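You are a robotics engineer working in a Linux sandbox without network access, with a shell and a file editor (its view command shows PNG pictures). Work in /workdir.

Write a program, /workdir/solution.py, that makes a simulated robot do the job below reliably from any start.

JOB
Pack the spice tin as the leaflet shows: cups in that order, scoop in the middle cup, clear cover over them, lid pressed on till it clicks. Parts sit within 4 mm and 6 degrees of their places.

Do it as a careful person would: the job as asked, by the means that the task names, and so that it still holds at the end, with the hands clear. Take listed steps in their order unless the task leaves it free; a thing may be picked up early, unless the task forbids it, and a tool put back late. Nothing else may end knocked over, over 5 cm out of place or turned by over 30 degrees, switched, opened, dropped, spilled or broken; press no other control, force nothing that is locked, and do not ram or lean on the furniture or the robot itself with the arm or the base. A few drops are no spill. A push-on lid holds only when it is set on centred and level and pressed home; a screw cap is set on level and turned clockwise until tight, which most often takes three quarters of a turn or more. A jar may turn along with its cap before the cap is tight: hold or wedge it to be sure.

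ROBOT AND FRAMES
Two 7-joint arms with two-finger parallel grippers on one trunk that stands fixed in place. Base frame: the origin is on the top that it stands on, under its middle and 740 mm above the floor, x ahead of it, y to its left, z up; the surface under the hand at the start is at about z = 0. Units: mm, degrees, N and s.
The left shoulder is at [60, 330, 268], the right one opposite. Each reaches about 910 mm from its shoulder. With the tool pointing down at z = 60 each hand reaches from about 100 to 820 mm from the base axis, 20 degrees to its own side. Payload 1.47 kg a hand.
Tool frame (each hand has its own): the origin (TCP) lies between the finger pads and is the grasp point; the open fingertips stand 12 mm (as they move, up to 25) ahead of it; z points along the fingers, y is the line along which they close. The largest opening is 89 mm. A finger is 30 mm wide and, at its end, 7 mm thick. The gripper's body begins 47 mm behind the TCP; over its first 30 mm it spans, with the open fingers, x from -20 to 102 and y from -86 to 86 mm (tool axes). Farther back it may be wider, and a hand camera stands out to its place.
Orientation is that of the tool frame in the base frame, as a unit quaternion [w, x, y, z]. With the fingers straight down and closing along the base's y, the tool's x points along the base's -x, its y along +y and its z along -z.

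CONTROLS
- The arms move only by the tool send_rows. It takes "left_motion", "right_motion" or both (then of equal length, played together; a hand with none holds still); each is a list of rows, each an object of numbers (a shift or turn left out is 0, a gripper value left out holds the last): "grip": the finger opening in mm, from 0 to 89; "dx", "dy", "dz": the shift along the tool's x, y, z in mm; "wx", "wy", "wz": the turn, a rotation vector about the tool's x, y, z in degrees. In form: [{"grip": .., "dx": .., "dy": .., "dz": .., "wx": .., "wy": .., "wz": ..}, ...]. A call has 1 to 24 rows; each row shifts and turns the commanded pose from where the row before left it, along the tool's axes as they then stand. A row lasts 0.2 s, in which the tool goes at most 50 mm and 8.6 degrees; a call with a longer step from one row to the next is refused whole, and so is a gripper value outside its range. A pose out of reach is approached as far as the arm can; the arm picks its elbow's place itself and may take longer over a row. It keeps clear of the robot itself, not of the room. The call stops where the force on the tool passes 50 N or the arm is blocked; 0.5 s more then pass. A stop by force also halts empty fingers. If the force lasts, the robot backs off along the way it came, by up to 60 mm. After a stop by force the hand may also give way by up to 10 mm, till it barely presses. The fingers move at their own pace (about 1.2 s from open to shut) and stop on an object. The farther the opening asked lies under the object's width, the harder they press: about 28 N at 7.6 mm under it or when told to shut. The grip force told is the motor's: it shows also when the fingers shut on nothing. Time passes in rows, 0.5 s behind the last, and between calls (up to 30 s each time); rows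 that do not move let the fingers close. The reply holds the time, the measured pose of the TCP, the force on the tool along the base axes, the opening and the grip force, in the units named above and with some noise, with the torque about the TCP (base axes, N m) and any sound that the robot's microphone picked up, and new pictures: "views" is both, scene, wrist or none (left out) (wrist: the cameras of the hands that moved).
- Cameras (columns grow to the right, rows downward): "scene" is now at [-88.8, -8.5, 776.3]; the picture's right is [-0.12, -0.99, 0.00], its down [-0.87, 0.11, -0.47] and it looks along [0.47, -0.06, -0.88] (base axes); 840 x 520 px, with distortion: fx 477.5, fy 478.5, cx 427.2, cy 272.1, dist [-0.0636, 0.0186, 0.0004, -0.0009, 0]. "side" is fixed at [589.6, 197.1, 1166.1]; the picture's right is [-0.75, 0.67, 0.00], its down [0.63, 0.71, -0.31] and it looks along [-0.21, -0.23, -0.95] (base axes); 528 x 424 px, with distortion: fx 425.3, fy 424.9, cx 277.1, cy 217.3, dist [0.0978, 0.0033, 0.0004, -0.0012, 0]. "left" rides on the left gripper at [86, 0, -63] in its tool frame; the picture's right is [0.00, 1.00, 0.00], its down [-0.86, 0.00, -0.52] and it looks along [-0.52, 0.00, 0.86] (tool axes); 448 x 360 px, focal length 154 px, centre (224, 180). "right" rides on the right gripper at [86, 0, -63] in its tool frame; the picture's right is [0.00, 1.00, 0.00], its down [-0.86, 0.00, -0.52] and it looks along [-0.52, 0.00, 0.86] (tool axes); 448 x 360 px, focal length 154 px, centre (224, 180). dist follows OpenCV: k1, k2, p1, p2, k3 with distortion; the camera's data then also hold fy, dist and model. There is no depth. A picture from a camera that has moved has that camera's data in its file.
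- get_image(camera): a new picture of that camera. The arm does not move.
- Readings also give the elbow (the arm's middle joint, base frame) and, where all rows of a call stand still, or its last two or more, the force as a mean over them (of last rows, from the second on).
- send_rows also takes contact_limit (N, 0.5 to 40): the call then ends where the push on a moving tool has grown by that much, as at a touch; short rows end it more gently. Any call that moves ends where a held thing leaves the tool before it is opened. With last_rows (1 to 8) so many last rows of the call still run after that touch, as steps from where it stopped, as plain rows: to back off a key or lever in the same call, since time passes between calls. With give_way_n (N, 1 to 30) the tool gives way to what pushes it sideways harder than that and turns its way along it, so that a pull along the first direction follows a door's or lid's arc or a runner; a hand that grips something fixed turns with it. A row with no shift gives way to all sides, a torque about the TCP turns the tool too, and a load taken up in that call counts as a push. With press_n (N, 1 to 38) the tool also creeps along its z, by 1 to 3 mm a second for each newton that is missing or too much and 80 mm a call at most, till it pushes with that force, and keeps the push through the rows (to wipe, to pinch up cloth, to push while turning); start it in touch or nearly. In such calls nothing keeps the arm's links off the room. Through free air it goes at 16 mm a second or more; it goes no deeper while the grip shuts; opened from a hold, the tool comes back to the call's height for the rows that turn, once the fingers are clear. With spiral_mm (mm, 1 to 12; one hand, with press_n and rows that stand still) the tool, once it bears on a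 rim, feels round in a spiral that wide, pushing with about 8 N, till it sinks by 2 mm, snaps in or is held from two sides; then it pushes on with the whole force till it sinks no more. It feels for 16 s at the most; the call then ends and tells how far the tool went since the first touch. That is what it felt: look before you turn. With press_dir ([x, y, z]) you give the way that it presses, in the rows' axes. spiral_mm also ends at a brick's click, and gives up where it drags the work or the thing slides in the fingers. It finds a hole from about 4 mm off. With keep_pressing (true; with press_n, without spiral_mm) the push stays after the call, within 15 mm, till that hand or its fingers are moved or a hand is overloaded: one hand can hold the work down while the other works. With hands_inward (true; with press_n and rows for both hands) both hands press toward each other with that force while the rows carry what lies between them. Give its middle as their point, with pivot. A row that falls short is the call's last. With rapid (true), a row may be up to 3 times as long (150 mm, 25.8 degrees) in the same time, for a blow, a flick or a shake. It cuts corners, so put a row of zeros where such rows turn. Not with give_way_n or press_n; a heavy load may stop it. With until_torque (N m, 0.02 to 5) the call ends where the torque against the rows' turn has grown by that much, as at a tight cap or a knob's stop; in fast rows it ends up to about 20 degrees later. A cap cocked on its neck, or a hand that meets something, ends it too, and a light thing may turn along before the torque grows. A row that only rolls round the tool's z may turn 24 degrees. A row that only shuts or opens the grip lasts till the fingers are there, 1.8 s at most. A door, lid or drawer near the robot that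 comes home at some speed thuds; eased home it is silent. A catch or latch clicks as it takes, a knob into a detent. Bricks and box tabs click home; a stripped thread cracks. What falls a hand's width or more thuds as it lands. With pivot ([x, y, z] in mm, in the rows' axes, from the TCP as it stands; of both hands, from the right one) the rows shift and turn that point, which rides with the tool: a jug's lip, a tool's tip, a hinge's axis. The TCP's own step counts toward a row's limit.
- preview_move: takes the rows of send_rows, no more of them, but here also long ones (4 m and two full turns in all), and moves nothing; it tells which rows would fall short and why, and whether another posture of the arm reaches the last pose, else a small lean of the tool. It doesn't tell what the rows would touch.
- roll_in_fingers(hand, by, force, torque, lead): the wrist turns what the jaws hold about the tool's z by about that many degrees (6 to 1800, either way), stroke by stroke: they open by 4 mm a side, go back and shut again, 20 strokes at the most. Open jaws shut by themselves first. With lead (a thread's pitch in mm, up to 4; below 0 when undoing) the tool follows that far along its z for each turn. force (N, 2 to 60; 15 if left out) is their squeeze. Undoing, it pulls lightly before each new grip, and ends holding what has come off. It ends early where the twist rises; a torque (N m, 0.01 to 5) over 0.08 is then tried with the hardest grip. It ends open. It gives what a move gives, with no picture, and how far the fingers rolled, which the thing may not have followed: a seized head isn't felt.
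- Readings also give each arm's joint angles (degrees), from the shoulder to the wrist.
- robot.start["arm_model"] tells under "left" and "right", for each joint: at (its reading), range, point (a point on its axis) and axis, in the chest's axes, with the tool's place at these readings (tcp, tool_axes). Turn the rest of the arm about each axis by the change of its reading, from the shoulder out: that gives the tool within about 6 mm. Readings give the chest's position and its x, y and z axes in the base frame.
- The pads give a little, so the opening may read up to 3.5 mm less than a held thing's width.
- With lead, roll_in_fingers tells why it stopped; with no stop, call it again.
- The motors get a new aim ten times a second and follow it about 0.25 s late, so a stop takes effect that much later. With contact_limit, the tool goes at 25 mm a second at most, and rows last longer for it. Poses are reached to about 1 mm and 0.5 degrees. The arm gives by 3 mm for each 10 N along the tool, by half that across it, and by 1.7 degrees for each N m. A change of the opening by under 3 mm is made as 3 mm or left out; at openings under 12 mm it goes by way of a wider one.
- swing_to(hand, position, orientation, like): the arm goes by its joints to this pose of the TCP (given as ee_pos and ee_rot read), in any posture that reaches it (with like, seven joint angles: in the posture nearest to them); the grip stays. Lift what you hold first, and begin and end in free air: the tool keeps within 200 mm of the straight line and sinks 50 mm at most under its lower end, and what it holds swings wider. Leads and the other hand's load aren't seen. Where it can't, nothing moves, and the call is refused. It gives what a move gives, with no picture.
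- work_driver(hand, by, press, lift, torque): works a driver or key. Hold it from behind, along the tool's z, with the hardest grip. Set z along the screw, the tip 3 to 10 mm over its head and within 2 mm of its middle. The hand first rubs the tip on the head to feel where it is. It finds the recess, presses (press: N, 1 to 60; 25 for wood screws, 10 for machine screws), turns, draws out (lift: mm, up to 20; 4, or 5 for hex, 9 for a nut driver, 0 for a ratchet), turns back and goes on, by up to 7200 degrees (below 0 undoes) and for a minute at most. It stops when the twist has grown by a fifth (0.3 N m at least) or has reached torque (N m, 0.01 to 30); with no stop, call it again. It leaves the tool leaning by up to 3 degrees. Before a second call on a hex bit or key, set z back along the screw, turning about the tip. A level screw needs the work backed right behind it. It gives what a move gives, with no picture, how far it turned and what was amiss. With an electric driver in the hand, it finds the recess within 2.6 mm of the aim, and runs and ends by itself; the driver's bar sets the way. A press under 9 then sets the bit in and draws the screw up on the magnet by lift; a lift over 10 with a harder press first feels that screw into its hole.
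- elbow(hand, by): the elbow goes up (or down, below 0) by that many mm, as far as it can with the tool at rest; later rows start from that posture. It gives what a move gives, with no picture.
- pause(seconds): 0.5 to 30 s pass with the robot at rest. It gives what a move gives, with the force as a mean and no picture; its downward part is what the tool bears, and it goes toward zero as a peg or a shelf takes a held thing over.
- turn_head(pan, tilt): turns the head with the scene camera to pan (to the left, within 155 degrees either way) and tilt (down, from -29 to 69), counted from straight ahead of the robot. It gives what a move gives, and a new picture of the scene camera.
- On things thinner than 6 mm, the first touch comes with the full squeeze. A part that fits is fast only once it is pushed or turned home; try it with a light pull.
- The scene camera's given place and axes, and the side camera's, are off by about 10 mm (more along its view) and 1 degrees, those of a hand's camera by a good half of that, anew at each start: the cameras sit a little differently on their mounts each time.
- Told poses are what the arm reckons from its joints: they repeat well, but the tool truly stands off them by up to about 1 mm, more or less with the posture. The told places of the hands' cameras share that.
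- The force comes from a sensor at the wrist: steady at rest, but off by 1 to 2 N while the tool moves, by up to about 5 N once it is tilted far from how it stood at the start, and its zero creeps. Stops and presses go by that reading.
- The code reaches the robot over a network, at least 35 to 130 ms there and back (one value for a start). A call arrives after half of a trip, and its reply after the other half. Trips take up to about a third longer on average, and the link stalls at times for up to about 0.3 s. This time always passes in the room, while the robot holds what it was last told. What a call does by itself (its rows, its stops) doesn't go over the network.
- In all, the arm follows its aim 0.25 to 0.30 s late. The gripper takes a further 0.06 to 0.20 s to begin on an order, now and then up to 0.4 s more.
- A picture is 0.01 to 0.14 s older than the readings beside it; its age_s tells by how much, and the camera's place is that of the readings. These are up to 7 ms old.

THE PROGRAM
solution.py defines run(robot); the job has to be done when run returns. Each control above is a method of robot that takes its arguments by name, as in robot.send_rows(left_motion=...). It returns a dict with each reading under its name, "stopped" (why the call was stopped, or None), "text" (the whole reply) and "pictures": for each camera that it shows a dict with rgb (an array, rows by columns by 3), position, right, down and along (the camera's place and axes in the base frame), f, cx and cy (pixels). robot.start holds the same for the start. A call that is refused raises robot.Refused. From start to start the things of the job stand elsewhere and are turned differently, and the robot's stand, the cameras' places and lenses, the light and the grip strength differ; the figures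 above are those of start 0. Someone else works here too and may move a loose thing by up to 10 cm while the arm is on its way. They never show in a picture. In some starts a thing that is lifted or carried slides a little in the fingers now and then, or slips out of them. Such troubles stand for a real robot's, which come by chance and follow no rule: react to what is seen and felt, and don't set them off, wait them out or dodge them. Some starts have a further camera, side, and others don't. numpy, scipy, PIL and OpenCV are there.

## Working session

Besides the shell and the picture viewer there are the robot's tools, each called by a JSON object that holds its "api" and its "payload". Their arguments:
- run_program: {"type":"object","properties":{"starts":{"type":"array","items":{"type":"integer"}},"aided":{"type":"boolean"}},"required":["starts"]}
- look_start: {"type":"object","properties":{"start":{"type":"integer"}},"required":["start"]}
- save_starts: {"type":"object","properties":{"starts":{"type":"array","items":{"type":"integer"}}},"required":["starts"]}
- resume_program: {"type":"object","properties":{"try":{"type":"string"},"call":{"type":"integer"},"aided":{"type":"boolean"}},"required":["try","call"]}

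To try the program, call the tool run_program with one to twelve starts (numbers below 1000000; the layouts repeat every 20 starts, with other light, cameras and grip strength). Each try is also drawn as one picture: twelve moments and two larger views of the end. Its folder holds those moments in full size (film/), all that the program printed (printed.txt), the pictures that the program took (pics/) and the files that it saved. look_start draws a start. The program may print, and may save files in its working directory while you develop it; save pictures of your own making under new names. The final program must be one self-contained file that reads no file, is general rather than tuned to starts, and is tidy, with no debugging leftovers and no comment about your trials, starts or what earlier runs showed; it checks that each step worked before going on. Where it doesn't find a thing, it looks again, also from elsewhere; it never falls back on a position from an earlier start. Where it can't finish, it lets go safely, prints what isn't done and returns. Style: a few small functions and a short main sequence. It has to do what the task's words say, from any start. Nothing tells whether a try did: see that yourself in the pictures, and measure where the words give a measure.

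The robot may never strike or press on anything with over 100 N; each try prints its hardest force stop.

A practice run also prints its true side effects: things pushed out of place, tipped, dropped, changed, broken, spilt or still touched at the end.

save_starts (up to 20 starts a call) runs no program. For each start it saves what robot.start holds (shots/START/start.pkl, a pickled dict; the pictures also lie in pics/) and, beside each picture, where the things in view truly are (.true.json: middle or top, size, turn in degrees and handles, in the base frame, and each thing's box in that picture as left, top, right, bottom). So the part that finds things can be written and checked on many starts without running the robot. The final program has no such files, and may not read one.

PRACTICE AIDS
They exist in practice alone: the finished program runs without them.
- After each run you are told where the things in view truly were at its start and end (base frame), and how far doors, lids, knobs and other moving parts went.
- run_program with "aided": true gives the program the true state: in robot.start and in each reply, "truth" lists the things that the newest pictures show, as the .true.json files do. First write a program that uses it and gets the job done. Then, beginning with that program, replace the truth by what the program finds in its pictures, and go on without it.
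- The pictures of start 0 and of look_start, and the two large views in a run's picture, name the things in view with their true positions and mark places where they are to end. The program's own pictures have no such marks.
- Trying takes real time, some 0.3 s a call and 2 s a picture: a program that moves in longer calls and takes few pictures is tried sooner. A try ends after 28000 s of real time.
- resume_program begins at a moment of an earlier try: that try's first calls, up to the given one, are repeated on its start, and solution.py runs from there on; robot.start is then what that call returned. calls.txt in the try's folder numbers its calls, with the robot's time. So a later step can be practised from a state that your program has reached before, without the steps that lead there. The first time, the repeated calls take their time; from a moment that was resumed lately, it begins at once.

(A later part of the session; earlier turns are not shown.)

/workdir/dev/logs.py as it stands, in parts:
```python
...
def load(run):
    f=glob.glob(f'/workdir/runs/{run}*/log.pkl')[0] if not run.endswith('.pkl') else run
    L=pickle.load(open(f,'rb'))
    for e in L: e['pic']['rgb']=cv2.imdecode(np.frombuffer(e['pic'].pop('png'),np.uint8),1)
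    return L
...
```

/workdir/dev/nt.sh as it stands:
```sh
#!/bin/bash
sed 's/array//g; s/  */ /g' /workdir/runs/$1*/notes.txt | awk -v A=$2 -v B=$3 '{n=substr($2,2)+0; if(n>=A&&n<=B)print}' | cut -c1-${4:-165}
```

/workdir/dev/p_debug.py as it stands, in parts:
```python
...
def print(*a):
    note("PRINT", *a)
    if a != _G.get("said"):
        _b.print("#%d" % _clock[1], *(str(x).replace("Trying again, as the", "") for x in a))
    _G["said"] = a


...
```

{"api": "run_program", "payload": {"starts": [131,132,133,134,135,136,137,138,139,140,141,142], "aided": true}}

```text
start 131: the program ran to its end; ended at 632 s after 489 calls; force stops 0; side effects: none; picture: runs/062_start131/film.png
truly, at the start (base frame, mm): round spice tin middle [289.0, 56.0, 24.0], turned -87.0 degrees; turmeric cup middle [126.0, -86.0, 20.0], turned 67.0 degrees; chilli powder cup middle [135.0, 123.0, 20.0], turned 114.0 degrees; mustard seed cup middle [190.0, -209.0, 20.0], turned -155.0 degrees; urad dal cup middle [44.0, 193.0, 20.0], turned -83.0 degrees; cumin seed cup middle [262.0, -364.0, 20.0], turned -59.0 degrees; fennel seed cup middle [443.0, 200.0, 20.0], turned -105.0 degrees; red lentil cup middle [264.0, 328.0, 20.0], turned -153.0 degrees; brass spice scoop middle [310.0, -83.0, 6.0], turned -78.0 degrees; clear inner cover middle [377.0, 470.0, 8.0], turned 0.0 degrees; spice tin lid middle [508.0, -295.0, 24.0], turned -100.0 degrees; leaflet middle [603.0, 76.0, 133.0], turned -90.0 degrees
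truly, at the end (base frame, mm): round spice tin middle [287.0, 54.0, 24.0], turned -87.0 degrees; turmeric cup middle [288.0, 53.0, 24.0], turned 83.0 degrees; chilli powder cup middle [345.0, 55.0, 24.0], turned 110.0 degrees; mustard seed cup middle [316.0, 104.0, 24.0], turned -156.0 degrees; urad dal cup middle [258.0, 104.0, 24.0], turned -85.0 degrees; cumin seed cup middle [230.0, 53.0, 24.0], turned -57.0 degrees; fennel seed cup middle [259.0, 4.0, 24.0], turned -121.0 degrees; red lentil cup middle [317.0, 2.0, 24.0], turned -153.0 degrees; brass spice scoop middle [290.0, 55.0, 36.0], turned -88.0 degrees; clear inner cover middle [288.0, 54.0, 52.0], turned 0.0 degrees; spice tin lid middle [287.0, 54.0, 63.0], turned -101.0 degrees
#96  fingers have missed the fennel.
nudged [-0.4  0.1] 15
#489 GOOD len 2.5, fen 0.8, cum 1.1, ura 0.3, mus 0.3, chi 1.1, tur 1.4, sco 3.2 +2deg, cov 1.0, lid 0.0 turn 0
END t 632 cpu 22.1

start 132: the program ran to its end; ended at 596 s after 469 calls; force stops 0; side effects: none; picture: runs/062_start132/film.png
truly, at the start (base frame, mm): round spice tin middle [339.0, 8.0, 24.0], turned -86.0 degrees; turmeric cup middle [177.0, 69.0, 20.0], turned -70.0 degrees; chilli powder cup middle [368.0, 231.0, 20.0], turned -123.0 degrees; mustard seed cup middle [168.0, -43.0, 20.0], turned 91.0 degrees; urad dal cup middle [333.0, 343.0, 20.0], turned -147.0 degrees; cumin seed cup middle [383.0, -157.0, 20.0], turned -12.0 degrees; fennel seed cup middle [216.0, 181.0, 20.0], turned -121.0 degrees; red lentil cup middle [247.0, 265.0, 20.0], turned 91.0 degrees; brass spice scoop middle [248.0, -274.0, 6.0], turned 121.0 degrees; clear inner cover middle [402.0, 518.0, 8.0], turned 106.0 degrees; spice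 tin lid middle [396.0, -364.0, 24.0], turned 93.0 degrees; leaflet middle [653.0, -38.0, 133.0], turned -89.0 degrees
truly, at the end (base frame, mm): round spice tin middle [337.0, 6.0, 24.0], turned -86.0 degrees; turmeric cup middle [336.0, 6.0, 24.0], turned -67.0 degrees; chilli powder cup middle [393.0, 5.0, 24.0], turned -168.0 degrees; mustard seed cup middle [366.0, 57.0, 24.0], turned 90.0 degrees; urad dal cup middle [307.0, 55.0, 24.0], turned -146.0 degrees; cumin seed cup middle [279.0, 6.0, 24.0], turned -12.0 degrees; fennel seed cup middle [308.0, -44.0, 24.0], turned -144.0 degrees; red lentil cup middle [367.0, -45.0, 24.0], turned 75.0 degrees; brass spice scoop middle [336.0, 5.0, 36.0], turned -90.0 degrees; clear inner cover middle [337.0, 7.0, 52.0], turned 107.0 degrees; spice tin lid middle [337.0, 6.0, 63.0], turned 93.0 degrees
#113  fennel has been moved.
#469 GOOD len 1.7, fen 0.3, cum 0.5, ura 1.5, mus 1.2, chi 1.8, tur 1.0, sco 1.4 +0deg, cov 1.0, lid 0.0 turn 0
END t 596 cpu 18.8

start 133: the program ran to its end; ended at 589 s after 461 calls; force stops 0; side effects: none; picture: runs/062_start133/film.png
truly, at the start (base frame, mm): round spice tin middle [387.0, 59.0, 24.0], turned 13.0 degrees; turmeric cup middle [128.0, 26.0, 20.0], turned 133.0 degrees; chilli powder cup middle [283.0, 305.0, 20.0], turned -82.0 degrees; mustard seed cup middle [425.0, -256.0, 20.0], turned 22.0 degrees; urad dal cup middle [119.0, 241.0, 20.0], turned 163.0 degrees; cumin seed cup middle [113.0, -172.0, 20.0], turned -161.0 degrees; fennel seed cup middle [490.0, 273.0, 20.0], turned 152.0 degrees; red lentil cup middle [209.0, 136.0, 20.0], turned 120.0 degrees; brass spice scoop middle [189.0, -170.0, 6.0], turned 25.0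 degrees; clear inner cover middle [380.0, 501.0, 8.0], turned -126.0 degrees; spice tin lid middle [352.0, -471.0, 24.0], turned -98.0 degrees; leaflet middle [646.0, -25.0, 133.0], turned -88.0 degrees
truly, at the end (base frame, mm): round spice tin middle [386.0, 58.0, 24.0], turned 13.0 degrees; turmeric cup middle [387.0, 57.0, 24.0], turned 135.0 degrees; chilli powder cup middle [443.0, 58.0, 24.0], turned -143.0 degrees; mustard seed cup middle [415.0, 108.0, 24.0], turned 22.0 degrees; urad dal cup middle [357.0, 106.0, 24.0], turned 145.0 degrees; cumin seed cup middle [329.0, 58.0, 24.0], turned -159.0 degrees; fennel seed cup middle [359.0, 8.0, 24.0], turned 152.0 degrees; red lentil cup middle [415.0, 9.0, 24.0], turned 180.0 degrees; brass spice scoop middle [388.0, 58.0, 36.0], turned -91.0 degrees; clear inner cover middle [387.0, 59.0, 52.0], turned -126.0 degrees; spice tin lid middle [386.0, 58.0, 63.0], turned -98.0 degrees
#461 GOOD len 0.8, fen 1.8, cum 0.5, ura 1.8, mus 0.3, chi 0.5, tur 1.4, sco 2.0 -1deg, cov 1.4, lid 0.0 turn 0
END t 589 cpu 18.1

start 134: the program ran to its end; ended at 526 s after 419 calls; force stops 0; side effects: none; picture: runs/062_start134/film.png
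truly, at the start (base frame, mm): round spice tin middle [353.0, -220.0, 24.0], turned -88.0 degrees; turmeric cup middle [411.0, -383.0, 20.0], turned 25.0 degrees; chilli powder cup middle [468.0, -17.0, 20.0], turned -97.0 degrees; mustard seed cup middle [299.0, -406.0, 20.0], turned -177.0 degrees; urad dal cup middle [183.0, -80.0, 20.0], turned 140.0 degrees; cumin seed cup middle [141.0, -174.0, 20.0], turned 1.0 degrees; fennel seed cup middle [343.0, -42.0, 20.0], turned -153.0 degrees; red lentil cup middle [345.0, 139.0, 20.0], turned -43.0 degrees; brass spice scoop middle [267.0, -565.0, 6.0], turned 180.0 degrees; clear inner cover middle [197.0, 149.0, 8.0], turned -177.0 degrees; spice tin lid middle [483.0, -641.0, 24.0], turned -60.0 degrees; leaflet middle [636.0, -121.0, 133.0], turned -85.0 degrees
truly, at the end (base frame, mm): round spice tin middle [351.0, -221.0, 24.0], turned -88.0 degrees; turmeric cup middle [351.0, -222.0, 24.0], turned 26.0 degrees; chilli powder cup middle [409.0, -221.0, 24.0], turned -68.0 degrees; mustard seed cup middle [378.0, -171.0, 24.0], turned -174.0 degrees; urad dal cup middle [322.0, -172.0, 24.0], turned 123.0 degrees; cumin seed cup middle [294.0, -221.0, 24.0], turned 49.0 degrees; fennel seed cup middle [322.0, -271.0, 24.0], turned -151.0 degrees; red lentil cup middle [380.0, -272.0, 24.0], turned -42.0 degrees; brass spice scoop middle [350.0, -222.0, 36.0], turned -91.0 degrees; clear inner cover middle [352.0, -221.0, 52.0], turned -176.0 degrees; spice tin lid middle [351.0, -221.0, 63.0], turned -60.0 degrees
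#419 GOOD len 1.2, fen 0.3, cum 0.5, ura 0.8, mus 1.8, chi 0.5, tur 1.0, sco 1.4 -1deg, cov 1.0, lid 0.0 turn 0
END t 526 cpu 21.8

start 135: the program ran to its end; ended at 669 s after 492 calls; force stops 0; side effects: none; picture: runs/062_start135/film.png
truly, at the start (base frame, mm): round spice tin middle [243.0, 150.0, 24.0], turned 6.0 degrees; turmeric cup middle [473.0, -67.0, 20.0], turned -3.0 degrees; chilli powder cup middle [332.0, 302.0, 20.0], turned -2.0 degrees; mustard seed cup middle [191.0, -20.0, 20.0], turned -8.0 degrees; urad dal cup middle [409.0, 178.0, 20.0], turned 11.0 degrees; cumin seed cup middle [369.0, -61.0, 20.0], turned 87.0 degrees; fennel seed cup middle [448.0, 65.0, 20.0], turned -133.0 degrees; red lentil cup middle [165.0, 397.0, 20.0], turned 65.0 degrees; brass spice scoop middle [250.0, -190.0, 6.0], turned 19.0 degrees; clear inner cover middle [485.0, 630.0, 8.0], turned -30.0 degrees; spice tin lid middle [422.0, -222.0, 24.0], turned -79.0 degrees; leaflet middle [638.0, 189.0, 133.0], turned -86.0 degrees
truly, at the end (base frame, mm): round spice tin middle [243.0, 149.0, 24.0], turned 6.0 degrees; turmeric cup middle [244.0, 149.0, 24.0], turned 10.0 degrees; chilli powder cup middle [302.0, 150.0, 24.0], turned -61.0 degrees; mustard seed cup middle [271.0, 199.0, 24.0], turned -9.0 degrees; urad dal cup middle [214.0, 200.0, 24.0], turned 12.0 degrees; cumin seed cup middle [185.0, 149.0, 24.0], turned -155.0 degrees; fennel seed cup middle [214.0, 99.0, 24.0], turned -132.0 degrees; red lentil cup middle [273.0, 99.0, 24.0], turned 64.0 degrees; brass spice scoop middle [244.0, 150.0, 36.0], turned -91.0 degrees; clear inner cover middle [244.0, 149.0, 52.0], turned -28.0 degrees; spice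 tin lid middle [243.0, 149.0, 63.0], turned -79.0 degrees
#167  cumin has left the fingers.
#492 GOOD len 1.3, fen 0.3, cum 0.5, ura 1.2, mus 0.8, chi 1.8, tur 1.0, sco 1.4 -1deg, cov 1.0, lid 0.0 turn 0
END t 669 cpu 23.2

start 136: the program ran to its end; ended at 642 s after 475 calls; force stops 0; side effects: none; picture: runs/062_start136/film.png
truly, at the start (base frame, mm): round spice tin middle [341.0, 0.0, 24.0], turned -90.0 degrees; turmeric cup middle [83.0, -84.0, 20.0], turned 62.0 degrees; chilli powder cup middle [273.0, 200.0, 20.0], turned -20.0 degrees; mustard seed cup middle [369.0, -199.0, 20.0], turned -125.0 degrees; urad dal cup middle [159.0, 171.0, 20.0], turned -146.0 degrees; cumin seed cup middle [200.0, -108.0, 20.0], turned -172.0 degrees; fennel seed cup middle [409.0, 144.0, 20.0], turned 20.0 degrees; red lentil cup middle [59.0, 226.0, 20.0], turned 96.0 degrees; brass spice scoop middle [299.0, -300.0, 6.0], turned 116.0 degrees; clear inner cover middle [323.0, 485.0, 8.0], turned -22.0 degrees; spice tin lid middle [321.0, -454.0, 24.0], turned -74.0 degrees; leaflet middle [585.0, 61.0, 133.0], turned -86.0 degrees
truly, at the end (base frame, mm): round spice tin middle [339.0, -3.0, 24.0], turned -90.0 degrees; turmeric cup middle [340.0, -3.0, 24.0], turned 62.0 degrees; chilli powder cup middle [397.0, -2.0, 24.0], turned -67.0 degrees; mustard seed cup middle [368.0, 48.0, 24.0], turned -123.0 degrees; urad dal cup middle [311.0, 48.0, 24.0], turned -146.0 degrees; cumin seed cup middle [282.0, -3.0, 24.0], turned -173.0 degrees; fennel seed cup middle [311.0, -53.0, 24.0], turned 19.0 degrees; red lentil cup middle [369.0, -52.0, 24.0], turned 81.0 degrees; brass spice scoop middle [339.0, -5.0, 36.0],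 turned -90.0 degrees; clear inner cover middle [340.0, -3.0, 52.0], turned -21.0 degrees; spice tin lid middle [339.0, -3.0, 63.0], turned -74.0 degrees
#280  chilli has left the fingers.
#475 GOOD len 1.5, fen 0.8, cum 0.5, ura 1.4, mus 1.2, chi 1.1, tur 1.0, sco 2.0 +0deg, cov 1.0, lid 0.0 turn 0
END t 641 cpu 19.1

start 137: the program ran to its end; ended at 726 s after 555 calls; force stops 0; side effects: none; picture: runs/062_start137/film.png
truly, at the start (base frame, mm): round spice tin middle [340.0, 0.0, 24.0], turned -90.0 degrees; turmeric cup middle [287.0, -173.0, 20.0], turned 85.0 degrees; chilli powder cup middle [127.0, 132.0, 20.0], turned 92.0 degrees; mustard seed cup middle [481.0, -151.0, 20.0], turned -113.0 degrees; urad dal cup middle [460.0, 195.0, 20.0], turned 21.0 degrees; cumin seed cup middle [481.0, 33.0, 20.0], turned 76.0 degrees; fennel seed cup middle [120.0, -19.0, 20.0], turned -59.0 degrees; red lentil cup middle [200.0, 285.0, 20.0], turned -92.0 degrees; brass spice scoop middle [465.0, -74.0, 6.0], turned 69.0 degrees; clear inner cover middle [428.0, 372.0, 8.0], turned -168.0 degrees; spice tin lid middle [333.0, -402.0, 24.0], turned 159.0 degrees; leaflet middle [645.0, 10.0, 133.0], turned -91.0 degrees
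truly, at the end (base frame, mm): round spice tin middle [338.0, -2.0, 24.0], turned -90.0 degrees; turmeric cup middle [339.0, -3.0, 24.0], turned 83.0 degrees; chilli powder cup middle [395.0, -1.0, 24.0], turned 93.0 degrees; mustard seed cup middle [366.0, 49.0, 24.0], turned -120.0 degrees; urad dal cup middle [309.0, 46.0, 24.0], turned 17.0 degrees; cumin seed cup middle [282.0, -3.0, 24.0], turned 172.0 degrees; fennel seed cup middle [309.0, -51.0, 24.0], turned -29.0 degrees; red lentil cup middle [368.0, -52.0, 24.0], turned -96.0 degrees; brass spice scoop middle [338.0, 1.0, 36.0], turned -89.0 degrees; clear inner cover middle [339.0, -1.0, 52.0], turned -163.0 degrees; spice tin lid middle [338.0, -2.0, 63.0], turned 163.0 degrees
#70  lentil has left the fingers.
#197  cumin has left the fingers.
nudged [-0.2 -0. ] -7
nudged [ 0.6 -0.5] -4
#453  cover has left the fingers.
#508  lid has left the fingers.
#555 GOOD len 1.3, fen 0.8, cum 1.8, ura 1.8, mus 1.4, chi 1.1, tur 1.4, sco 3.0 +1deg, cov 1.4, lid 0.0 turn 0
END t 726 cpu 24.8

start 138: the program ran to its end; ended at 664 s after 511 calls; force stops 0; side effects: none; picture: runs/062_start138/film.png
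truly, at the start (base frame, mm): round spice tin middle [321.0, -21.0, 24.0], turned -79.0 degrees; turmeric cup middle [150.0, -103.0, 20.0], turned 154.0 degrees; chilli powder cup middle [166.0, 62.0, 20.0], turned 27.0 degrees; mustard seed cup middle [291.0, -218.0, 20.0], turned 61.0 degrees; urad dal cup middle [481.0, 125.0, 20.0], turned -21.0 degrees; cumin seed cup middle [416.0, -197.0, 20.0], turned 73.0 degrees; fennel seed cup middle [364.0, 181.0, 20.0], turned -83.0 degrees; red lentil cup middle [216.0, 204.0, 20.0], turned 21.0 degrees; brass spice scoop middle [505.0, 48.0, 6.0], turned -58.0 degrees; clear inner cover middle [334.0, 452.0, 8.0], turned -179.0 degrees; spice tin lid middle [371.0, -439.0, 24.0], turned -92.0 degrees; leaflet middle [639.0, -15.0, 133.0], turned -89.0 degrees
truly, at the end (base frame, mm): round spice tin middle [316.0, -26.0, 24.0], turned -79.0 degrees; turmeric cup middle [315.0, -26.0, 24.0], turned 170.0 degrees; chilli powder cup middle [374.0, -26.0, 24.0], turned -20.0 degrees; mustard seed cup middle [344.0, 24.0, 24.0], turned 60.0 degrees; urad dal cup middle [287.0, 23.0, 24.0], turned -21.0 degrees; cumin seed cup middle [259.0, -27.0, 24.0], turned 75.0 degrees; fennel seed cup middle [287.0, -76.0, 24.0], turned -84.0 degrees; red lentil cup middle [345.0, -76.0, 24.0], turned -9.0 degrees; brass spice scoop middle [316.0, -25.0, 36.0], turned -90.0 degrees; clear inner cover middle [317.0, -27.0, 52.0], turned -178.0 degrees; spice tin lid middle [316.0, -26.0, 63.0], turned -92.0 degrees
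#79  lentil has left the fingers.
#282  chilli has left the fingers.
#349  turmeric has left the fingers.
#511 GOOD len 0.3, fen 0.3, cum 1.1, ura 0.8, mus 0.8, chi 0.5, tur 1.0, sco 1.0 +0deg, cov 1.4, lid 0.0 turn 0
END t 664 cpu 25.2

start 139: the program ran to its end; ended at 733 s after 577 calls; force stops 0; side effects: none; picture: runs/062_start139/film.png
truly, at the start (base frame, mm): round spice tin middle [334.0, 197.0, 24.0], turned -2.0 degrees; turmeric cup middle [129.0, 38.0, 20.0], turned 107.0 degrees; chilli powder cup middle [282.0, 336.0, 20.0], turned 89.0 degrees; mustard seed cup middle [334.0, -65.0, 20.0], turned -30.0 degrees; urad dal cup middle [205.0, 351.0, 20.0], turned 94.0 degrees; cumin seed cup middle [168.0, 226.0, 20.0], turned -90.0 degrees; fennel seed cup middle [144.0, 508.0, 20.0], turned -55.0 degrees; red lentil cup middle [409.0, 359.0, 20.0], turned -116.0 degrees; brass spice scoop middle [205.0, -166.0, 6.0], turned 1.0 degrees; clear inner cover middle [443.0, 609.0, 8.0], turned -29.0 degrees; spice tin lid middle [614.0, -117.0, 24.0], turned -30.0 degrees; leaflet middle [620.0, 242.0, 133.0], turned -95.0 degrees
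truly, at the end (base frame, mm): round spice tin middle [333.0, 196.0, 24.0], turned -2.0 degrees; turmeric cup middle [335.0, 195.0, 24.0], turned 109.0 degrees; chilli powder cup middle [391.0, 196.0, 24.0], turned 0.0 degrees; mustard seed cup middle [361.0, 247.0, 24.0], turned -30.0 degrees; urad dal cup middle [305.0, 246.0, 24.0], turned 93.0 degrees; cumin seed cup middle [275.0, 196.0, 24.0], turned -137.0 degrees; fennel seed cup middle [304.0, 147.0, 24.0], turned -55.0 degrees; red lentil cup middle [363.0, 147.0, 24.0], turned -117.0 degrees; brass spice scoop middle [335.0, 196.0, 36.0], turned -89.0 degrees; clear inner cover middle [334.0, 197.0, 52.0], turned -28.0 degrees; spice tin lid middle [333.0, 196.0, 63.0], turned -30.0 degrees
#184  cumin has left the fingers.
#245  urad has left the fingers.
nudged [-2.2 -2. ] 0
#376  chilli has left the fingers.
#577 GOOD len 1.5, fen 0.8, cum 0.5, ura 0.8, mus 1.4, chi 0.5, tur 2.2, sco 2.0 +1deg, cov 1.4, lid 0.0 turn 0
END t 733 cpu 25.9

start 140: the program ran to its end; ended at 634 s after 493 calls; force stops 0; side effects: none; picture: runs/062_start140/film.png
truly, at the start (base frame, mm): round spice tin middle [366.0, -75.0, 24.0], turned -102.0 degrees; turmeric cup middle [183.0, -229.0, 20.0], turned -16.0 degrees; chilli powder cup middle [129.0, -114.0, 20.0], turned -146.0 degrees; mustard seed cup middle [171.0, -409.0, 20.0], turned 69.0 degrees; urad dal cup middle [343.0, 134.0, 20.0], turned 117.0 degrees; cumin seed cup middle [322.0, -301.0, 20.0], turned -79.0 degrees; fennel seed cup middle [154.0, 257.0, 20.0], turned 45.0 degrees; red lentil cup middle [432.0, 103.0, 20.0], turned -178.0 degrees; brass spice scoop middle [555.0, -297.0, 6.0], turned -157.0 degrees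; clear inner cover middle [483.0, 371.0, 8.0], turned -44.0 degrees; spice tin lid middle [432.0, -475.0, 24.0], turned -20.0 degrees; leaflet middle [623.0, -42.0, 133.0], turned -81.0 degrees
truly, at the end (base frame, mm): round spice tin middle [362.0, -77.0, 24.0], turned -102.0 degrees; turmeric cup middle [361.0, -76.0, 24.0], turned -12.0 degrees; chilli powder cup middle [418.0, -77.0, 24.0], turned -147.0 degrees; mustard seed cup middle [389.0, -28.0, 24.0], turned 68.0 degrees; urad dal cup middle [333.0, -27.0, 24.0], turned 120.0 degrees; cumin seed cup middle [305.0, -78.0, 24.0], turned -75.0 degrees; fennel seed cup middle [335.0, -127.0, 24.0], turned 42.0 degrees; red lentil cup middle [391.0, -128.0, 24.0], turned -177.0 degrees; brass spice scoop middle [362.0, -76.0, 36.0], turned -88.0 degrees; clear inner cover middle [362.0, -77.0, 52.0], turned -42.0 degrees; spice tin lid middle [362.0, -77.0, 63.0], turned -19.0 degrees
nudged [-2.5 -0.9] 0
nudged [-4.3  0.4] 0
nudged [-4.1  0.8] 0
#493 GOOD len 1.2, fen 1.8, cum 1.1, ura 0.3, mus 1.9, chi 1.5, tur 1.4, sco 1.0 +2deg, cov 0.0, lid 0.0 turn 0
END t 634 cpu 16.4

start 141: the program ran to its end; ended at 558 s after 458 calls; force stops 0; side effects: none; picture: runs/062_start141/film.png
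truly, at the start (base frame, mm): round spice tin middle [374.0, 82.0, 24.0], turned -78.0 degrees; turmeric cup middle [249.0, -82.0, 20.0], turned -117.0 degrees; chilli powder cup middle [312.0, 287.0, 20.0], turned -72.0 degrees; mustard seed cup middle [212.0, 90.0, 20.0], turned 42.0 degrees; urad dal cup middle [470.0, 318.0, 20.0], turned 80.0 degrees; cumin seed cup middle [412.0, -80.0, 20.0], turned 163.0 degrees; fennel seed cup middle [119.0, 184.0, 20.0], turned 42.0 degrees; red lentil cup middle [205.0, 364.0, 20.0], turned -72.0 degrees; brass spice scoop middle [269.0, -170.0, 6.0], turned 148.0 degrees; clear inner cover middle [408.0, 606.0, 8.0], turned -21.0 degrees; spice tin lid middle [497.0, -353.0, 24.0], turned -130.0 degrees; leaflet middle [645.0, 98.0, 133.0], turned -89.0 degrees
truly, at the end (base frame, mm): round spice tin middle [373.0, 81.0, 24.0], turned -78.0 degrees; turmeric cup middle [372.0, 80.0, 24.0], turned -117.0 degrees; chilli powder cup middle [430.0, 82.0, 24.0], turned -131.0 degrees; mustard seed cup middle [401.0, 130.0, 24.0], turned 60.0 degrees; urad dal cup middle [344.0, 129.0, 24.0], turned 79.0 degrees; cumin seed cup middle [317.0, 80.0, 24.0], turned 161.0 degrees; fennel seed cup middle [344.0, 31.0, 24.0], turned 42.0 degrees; red lentil cup middle [401.0, 32.0, 24.0], turned -72.0 degrees; brass spice scoop middle [372.0, 80.0, 36.0], turned -91.0 degrees; clear inner cover middle [373.0, 82.0, 52.0], turned -19.0 degrees; spice tin lid middle [373.0, 81.0, 63.0], turned -131.0 degrees
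#323  fingers have missed the scoop.
#341 FIT n5 tilt 0/0 up 0.0 off 2 score 36
#458 GOOD len 1.1, fen 0.3, cum 1.8, ura 1.8, mus 1.1, chi 1.1, tur 1.4, sco 1.4 -1deg, cov 1.0, lid 0.0 turn 0
END t 558 cpu 17.5

start 142: the program ran to its end; ended at 603 s after 493 calls; force stops 0; side effects: none; picture: runs/062_start142/film.png
truly, at the start (base frame, mm): round spice tin middle [340.0, 200.0, 24.0], turned -90.0 degrees; turmeric cup middle [477.0, 6.0, 20.0], turned -129.0 degrees; chilli powder cup middle [142.0, 497.0, 20.0], turned 6.0 degrees; mustard seed cup middle [308.0, 58.0, 20.0], turned 173.0 degrees; urad dal cup middle [222.0, 359.0, 20.0], turned -26.0 degrees; cumin seed cup middle [495.0, 154.0, 20.0], turned 86.0 degrees; fennel seed cup middle [388.0, 428.0, 20.0], turned -58.0 degrees; red lentil cup middle [504.0, 497.0, 20.0], turned 1.0 degrees; brass spice scoop middle [378.0, -23.0, 6.0], turned 101.0 degrees; clear inner cover middle [447.0, 675.0, 8.0], turned -160.0 degrees; spice tin lid middle [376.0, -274.0, 24.0], turned -51.0 degrees; leaflet middle [655.0, 217.0, 133.0], turned -91.0 degrees
truly, at the end (base frame, mm): round spice tin middle [339.0, 200.0, 24.0], turned -90.0 degrees; turmeric cup middle [338.0, 199.0, 24.0], turned -129.0 degrees; chilli powder cup middle [397.0, 201.0, 24.0], turned 4.0 degrees; mustard seed cup middle [368.0, 248.0, 24.0], turned 173.0 degrees; urad dal cup middle [311.0, 248.0, 24.0], turned -27.0 degrees; cumin seed cup middle [283.0, 200.0, 24.0], turned 76.0 degrees; fennel seed cup middle [311.0, 150.0, 24.0], turned -60.0 degrees; red lentil cup middle [367.0, 151.0, 24.0], turned 1.0 degrees; brass spice scoop middle [338.0, 198.0, 36.0], turned -88.0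 degrees; clear inner cover middle [338.0, 201.0, 52.0], turned -157.0 degrees; spice tin lid middle [339.0, 200.0, 63.0], turned -52.0 degrees
#119  cumin has been moved.
nudged [-2.3 -0.2] 0
#342  fingers have missed the scoop.
#366 FIT n5 tilt 0/0 up 0.0 off 1 score 38
#493 GOOD len 1.1, fen 0.8, cum 1.5, ura 1.9, mus 1.8, chi 1.1, tur 1.4, sco 2.2 +2deg, cov 1.4, lid 0.0 turn 0
END t 603 cpu 21.2
```

```bash
cd /workdir
dev/nt.sh 062_start141 308 326 200; echo ------; dev/nt.sh 062_start142 326 345 200
```

```text
 376.7 #308 follow right [373.3 80.9 110. -60.1 0.3] miss [-1. -0.1 0.4] 62.0
 377.9 #310 follow right [373. 80.5 137.3 -60.1 0. ] miss [ 1.1 -0.1 -0.3] 88.0
 377.9 #311 tin tin (([-0.8, -1.2, 0. , 0. ]), ([0.1, 0.3, 0. , 0. ])) 0
 377.9 #311 sight turmeric True [372.4 79.6 4. 0. ] err [-0.6 -1.4 0. 0. ] tilt 0 off place [-0.7 -1.2 0. 0. ]
 380.5 #313 follow right [ 275.5 -176.4 137.3 -60.1 0. ] miss [-0.9 -0.3 0.3] 88.0
 380.5 #314 sight scoop True [ 275.8 -176.2 0. 146.5] err [-0.9 -1.5 0. -1.5] tilt 0
 380.5 #315 PLAN scoop right 19.6 [ 268.3 -171.3 32.3 -33.5 0. ] [372.8 80.2 90.3 90. 0. ] packs
 382.8 #317 follow right [ 268.3 -171.3 110. -33.5 0. ] miss [-0.2 -0.1 -0.1] 32.0
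 382.8 #318 sight scoop True [ 276. -175.9 0. 147.8] err [-0.6 -1.1 0. -0.2] tilt 0
 384.3 #319 follow right [ 268.4 -171. 75. -32.2 0. ] miss [0.4 0.2 0.4] 32.0
 384.3 #320 sight scoop True [ 276.1 -175.8 0. 148.2] err [-0.5 -1. 0. 0.2] tilt 0
 385.5 #321 follow right [ 268.5 -171.1 75. -31.8 0. ] miss [ 0.2 0.1 -0.7] 32.0
 388.1 #322 follow right [ 268.5 -171.1 32.3 -31.8 0. ] miss [-0.5 -0. 1.1] 32.0
 389.9 #323 TRUTH moved brass spice scoop [269.0, -170.0, 6.0] [273.0, -165.0, 5.0] 148.0 148.0
 389.9 #323 STOPPED stopped in row 1 (right hand): the held thing left the tool; the commanded pose is now the measured one [249.8, 620.2, 380.1] [268.2, -170.7, 35.7]
 389.9 #323 grip 7.6 8.0
 389.9 #323 PRINT Trying again, as the fingers have missed the scoop.
 392.1 #325 grip 18.0 18.0
 394.6 #326 follow right [ 268.4 -170.5 120. -31.6 0.1] miss [-0.5 -0.6 -0.3] 18.0
------
 373.4 #327 follow left [250. 620. 380. 90. 0.] miss [-4.6 -0.9 0.8] 88.3
 374.4 #328 follow left [250. 620. 380. 90. 0.] miss [ 0.8 -0.6 -0.1] 88.3
 376.4 #330 swung left [-56.9, -24.5, 0.2, 115.7, -0.1, 88.8, 33.3]
 380.8 #332 follow right [378.4 -32.3 137.3 -74.9 0. ] miss [-0.9 0.7 -0.2] 89.0
 380.8 #333 sight scoop True [378.5 -32.6 0. 100.1] err [-1.2 -0.7 0. -0.9] tilt 0
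 380.8 #334 PLAN scoop right 19.6 [376.9 -23.7 32.3 -79.9 0. ] [339. 199. 90.3 90. 0. ] packs
 382.5 #336 follow right [376.9 -23.7 110. -79.9 0. ] miss [ 1. -1. -0.2] 32.3
 382.5 #337 sight scoop True [377.8 -32.7 0. 100.1] err [-1.9 -0.8 0. -0.9] tilt 0
 383.9 #338 follow right [376.3 -23.8 75. -79.9 0. ] miss [-0.2 -0.3 0.1] 32.3
 383.9 #339 sight scoop True [378.2 -32.2 0. 101.1] err [-1.5 -0.4 0. 0.1] tilt 0
 385.3 #340 follow right [376.5 -23.4 75. -78.9 0. ] miss [ 0.2 0.6 -0.4] 32.3
 387.9 #341 follow right [376.5 -23.4 32.3 -78.9 0. ] miss [-0.4 -0.6 0.7] 32.3
 389.6 #342 STOPPED stopped in row 1 (right hand): the held thing left the tool; the commanded pose is now the measured one [250.6, 619.4, 379.9] [376.8, -23.4, 35.0]
 389.6 #342 grip 7.6 6.7
 389.6 #342 PRINT Trying again, as the fingers have missed the scoop.
 391.8 #344 grip 16.7 16.6
 394.3 #345 follow right [376.8 -23.4 120. -78.8 -0.2] miss [-0.1 0. -1.1] 16.6
```

View /workdir/runs/062_start140/film.png

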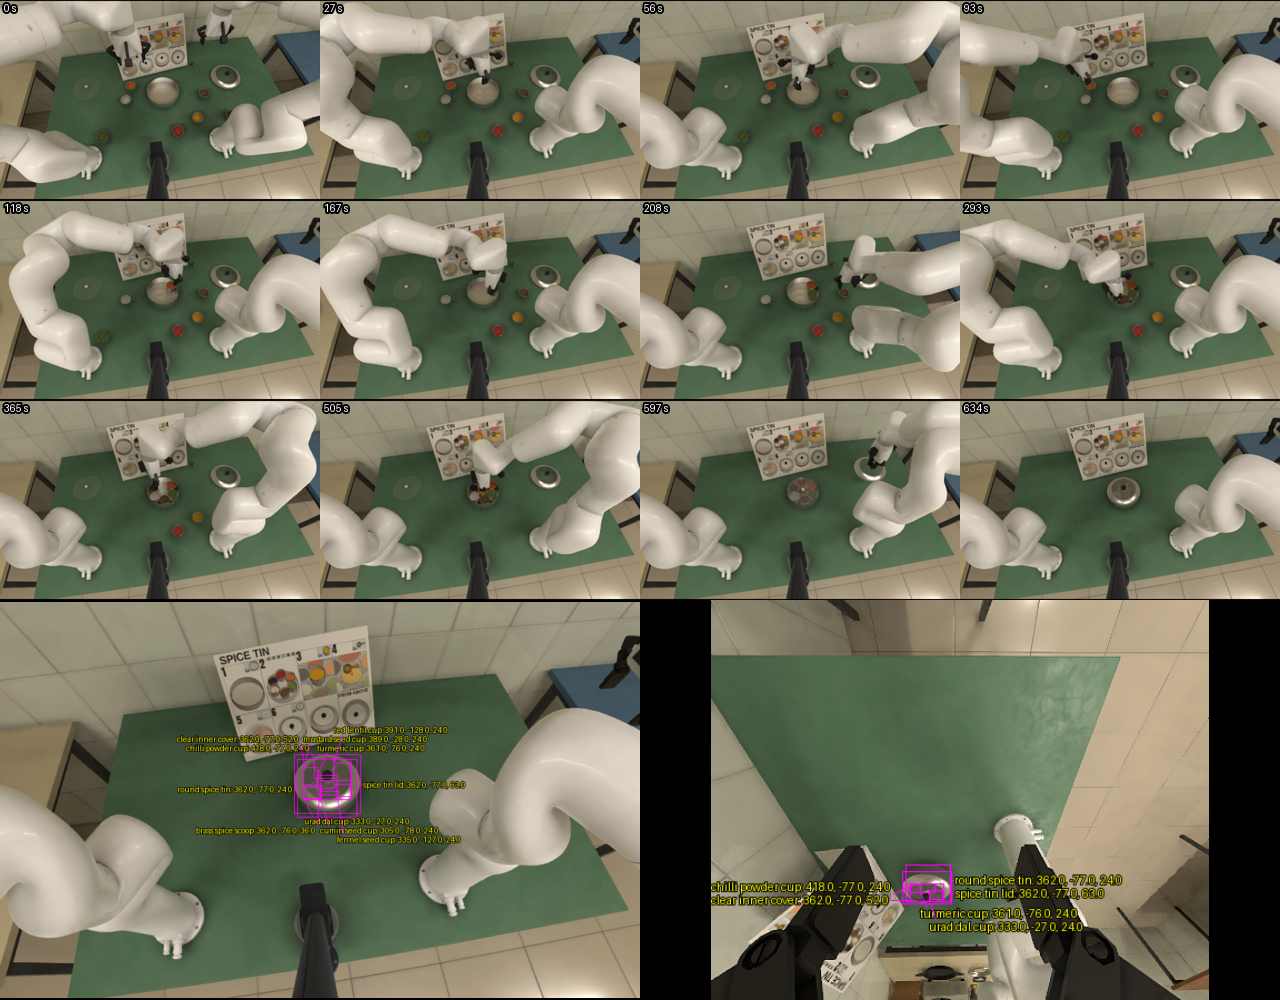

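```bash
cd /workdir; ls; ls view | head -40
```

```text
dev
pics
runs
shots
solution.py
start0
view
a.png
all.txt
b.png
l1.png
leaf.png
m0.png
m12.png
m16.png
m4.png
m8.png
```

{"api": "look_start", "payload": {"start": 133}}

```text
t: 0.0
left_ee_pos: [549.8, 345.6, 266.9]
left_ee_rot: [0.002, 0.0, 1.0, 0.0]
left_ft_force: [0.0, 0.0, 0.0]
left_torque: [0.0, 0.0, 0.0]
left_width: 88.7
left_grip_force: 0.2
left_joint angles: [-77.9, 37.4, 95.8, 105.3, -37.7, 81.2, -153.9]
left_elbow: [146.9, 489.2, 504.2]
right_ee_pos: [549.2, -330.3, 265.7]
right_ee_rot: [-0.001, 0.001, 1.0, 0.001]
right_ft_force: [0.0, 0.0, 0.0]
right_torque: [0.0, 0.0, 0.0]
right_width: 88.7
right_grip_force: 0.1
right_joint angles: [-67.9, 64.7, 109.0, 102.5, -60.5, 101.2, -138.1]
right_elbow: [202.9, -550.3, 409.1]
chest position: [-0.1, 0.1, 268.1]
chest axes: [[1.0, 0.0, 0.0], [0.0, 1.0, 0.0], [0.0, 0.0, 1.0]]
head pan, tilt: [-1.7, 57.3]
pictures: runs/063_start133/pics/000_scene.png, runs/063_start133/pics/000_right.png, runs/063_start133/pics/000_left.png, runs/063_start133/pics/000_side.png
```

```bash
cd /workdir; cat shots/13/pics/000_scene.true.json | head -c 1500; echo; python - <<'EOF'
import json,glob
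for s in range(20):
    T=json.load(open(f'/workdir/shots/{s}/pics/000_scene.true.json'))
    T=T if isinstance(T,list) else T.get('things',T)
    d={t['name']:t for t in T}
    print(s,{k:(d[k].get('yaw'),d[k].get('size')) for k in ('round spice tin','leaflet') if k in d})
EOF
```

```text
{"time_s": 0.0, "things": [{"name": "round spice tin", "centre": [387.0, 59.0, 24.0], "size": [177.0, 177.0, 48.0], "yaw": 13.0, "tilt": 0, "foot_top_z": [0.0, 48.0], "box": [371, 193, 444, 263]}, {"name": "turmeric cup", "centre": [128.0, 26.0, 20.0], "size": [56.0, 55.0, 40.0], "yaw": 133.0, "tilt": 0, "foot_top_z": [0.0, 40.0], "box": [404, 315, 431, 344]}, {"name": "chilli powder cup", "centre": [283.0, 305.0, 20.0], "size": [56.0, 55.0, 40.0], "yaw": -82.0, "tilt": 0, "foot_top_z": [0.0, 40.0], "box": [288, 250, 315, 277]}, {"name": "mustard seed cup", "centre": [425.0, -256.0, 20.0], "size": [56.0, 55.0, 40.0], "yaw": 22.0, "tilt": 0, "foot_top_z": [0.0, 40.0], "box": [521, 205, 546, 231]}, {"name": "urad dal cup", "centre": [119.0, 241.0, 20.0], "size": [56.0, 55.0, 40.0], "yaw": 163.0, "tilt": 0, "foot_top_z": [0.0, 40.0], "box": [303, 317, 332, 345]}, {"name": "cumin seed cup", "centre": [113.0, -172.0, 20.0], "size": [56.0, 55.0, 40.0], "yaw": -161.0, "tilt": 0, "foot_top_z": [0.0, 40.0], "box": [497, 324, 525, 352]}, {"name": "fennel seed cup", "centre": [490.0, 273.0, 20.0], "size": [56.0, 55.0, 40.0], "yaw": 152.0, "tilt": 0, "foot_top_z": [0.0, 40.0], "box": [316, 180, 340, 205]}, {"name": "red lentil cup", "centre": [209.0, 136.0, 20.0], "size": [56.0, 55.0, 40.0], "yaw": 120.0, "tilt": 0, "foot_top_z": [0.0, 40.0], "box": [357, 279, 382, 307]}, {"name": "brass spice scoop", "centre": [189.0, -170.0, 6.0], "size": [38.0, 20.0, 11.0], "yaw": 25.0, "tilt": 0, "fo
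0 {'round spice tin': (-102.0, [177.0, 177.0, 48.0]), 'leaflet': (-81.0, [420.0, 193.0, 265.0])}
1 {'round spice tin': (-78.0, [177.0, 177.0, 48.0]), 'leaflet': (-89.0, [420.0, 193.0, 265.0])}
2 {'round spice tin': (-90.0, [177.0, 177.0, 48.0]), 'leaflet': (-91.0, [420.0, 193.0, 265.0])}
3 {'round spice tin': (91.0, [177.0, 177.0, 48.0]), 'leaflet': (-93.0, [420.0, 193.0, 265.0])}
4 {'round spice tin': (-92.0, [177.0, 177.0, 48.0]), 'leaflet': (-83.0, [420.0, 193.0, 265.0])}
5 {'round spice tin': (-99.0, [177.0, 177.0, 48.0]), 'leaflet': (-90.0, [420.0, 193.0, 265.0])}
6 {'round spice tin': (16.0, [177.0, 177.0, 48.0]), 'leaflet': (-88.0, [420.0, 193.0, 265.0])}
7 {'round spice tin': (-85.0, [177.0, 177.0, 48.0]), 'leaflet': (-90.0, [420.0, 193.0, 265.0])}
8 {'round spice tin': (1.0, [177.0, 177.0, 48.0]), 'leaflet': (-89.0, [420.0, 193.0, 265.0])}
9 {'round spice tin': (-90.0, [177.0, 177.0, 48.0]), 'leaflet': (-89.0, [420.0, 193.0, 265.0])}
10 {'round spice tin': (-82.0, [177.0, 177.0, 48.0]), 'leaflet': (-93.0, [420.0, 193.0, 265.0])}
11 {'round spice tin': (-87.0, [177.0, 177.0, 48.0]), 'leaflet': (-90.0, [420.0, 193.0, 265.0])}
12 {'round spice tin': (-86.0, [177.0, 177.0, 48.0]), 'leaflet': (-89.0, [420.0, 193.0, 265.0])}
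13 {'round spice tin': (13.0, [177.0, 177.0, 48.0]), 'leaflet': (-88.0, [420.0, 193.0, 265.0])}
14 {'round spice tin': (-88.0, [177.0, 177.0, 48.0]), 'leaflet': (-85.0, [420.0, 193.0, 265.0])}
15 {'round spice tin': (6.0, [177.0, 177.0, 48.0]), 'leaflet': (-86.0, [420.0, 193.0, 265.0])}
16 {'round spice tin': (-90.0, [177.0, 177.0, 48.0]), 'leaflet': (-86.0, [420.0, 193.0, 265.0])}
17 {'round spice tin': (-90.0, [177.0, 177.0, 48.0]), 'leaflet': (-91.0, [420.0, 193.0, 265.0])}
18 {'round spice tin': (-79.0, [177.0, 177.0, 48.0]), 'leaflet': (-89.0, [420.0, 193.0, 265.0])}
19 {'round spice tin': (-2.0, [177.0, 177.0, 48.0]), 'leaflet': (-95.0, [420.0, 193.0, 265.0])}
```

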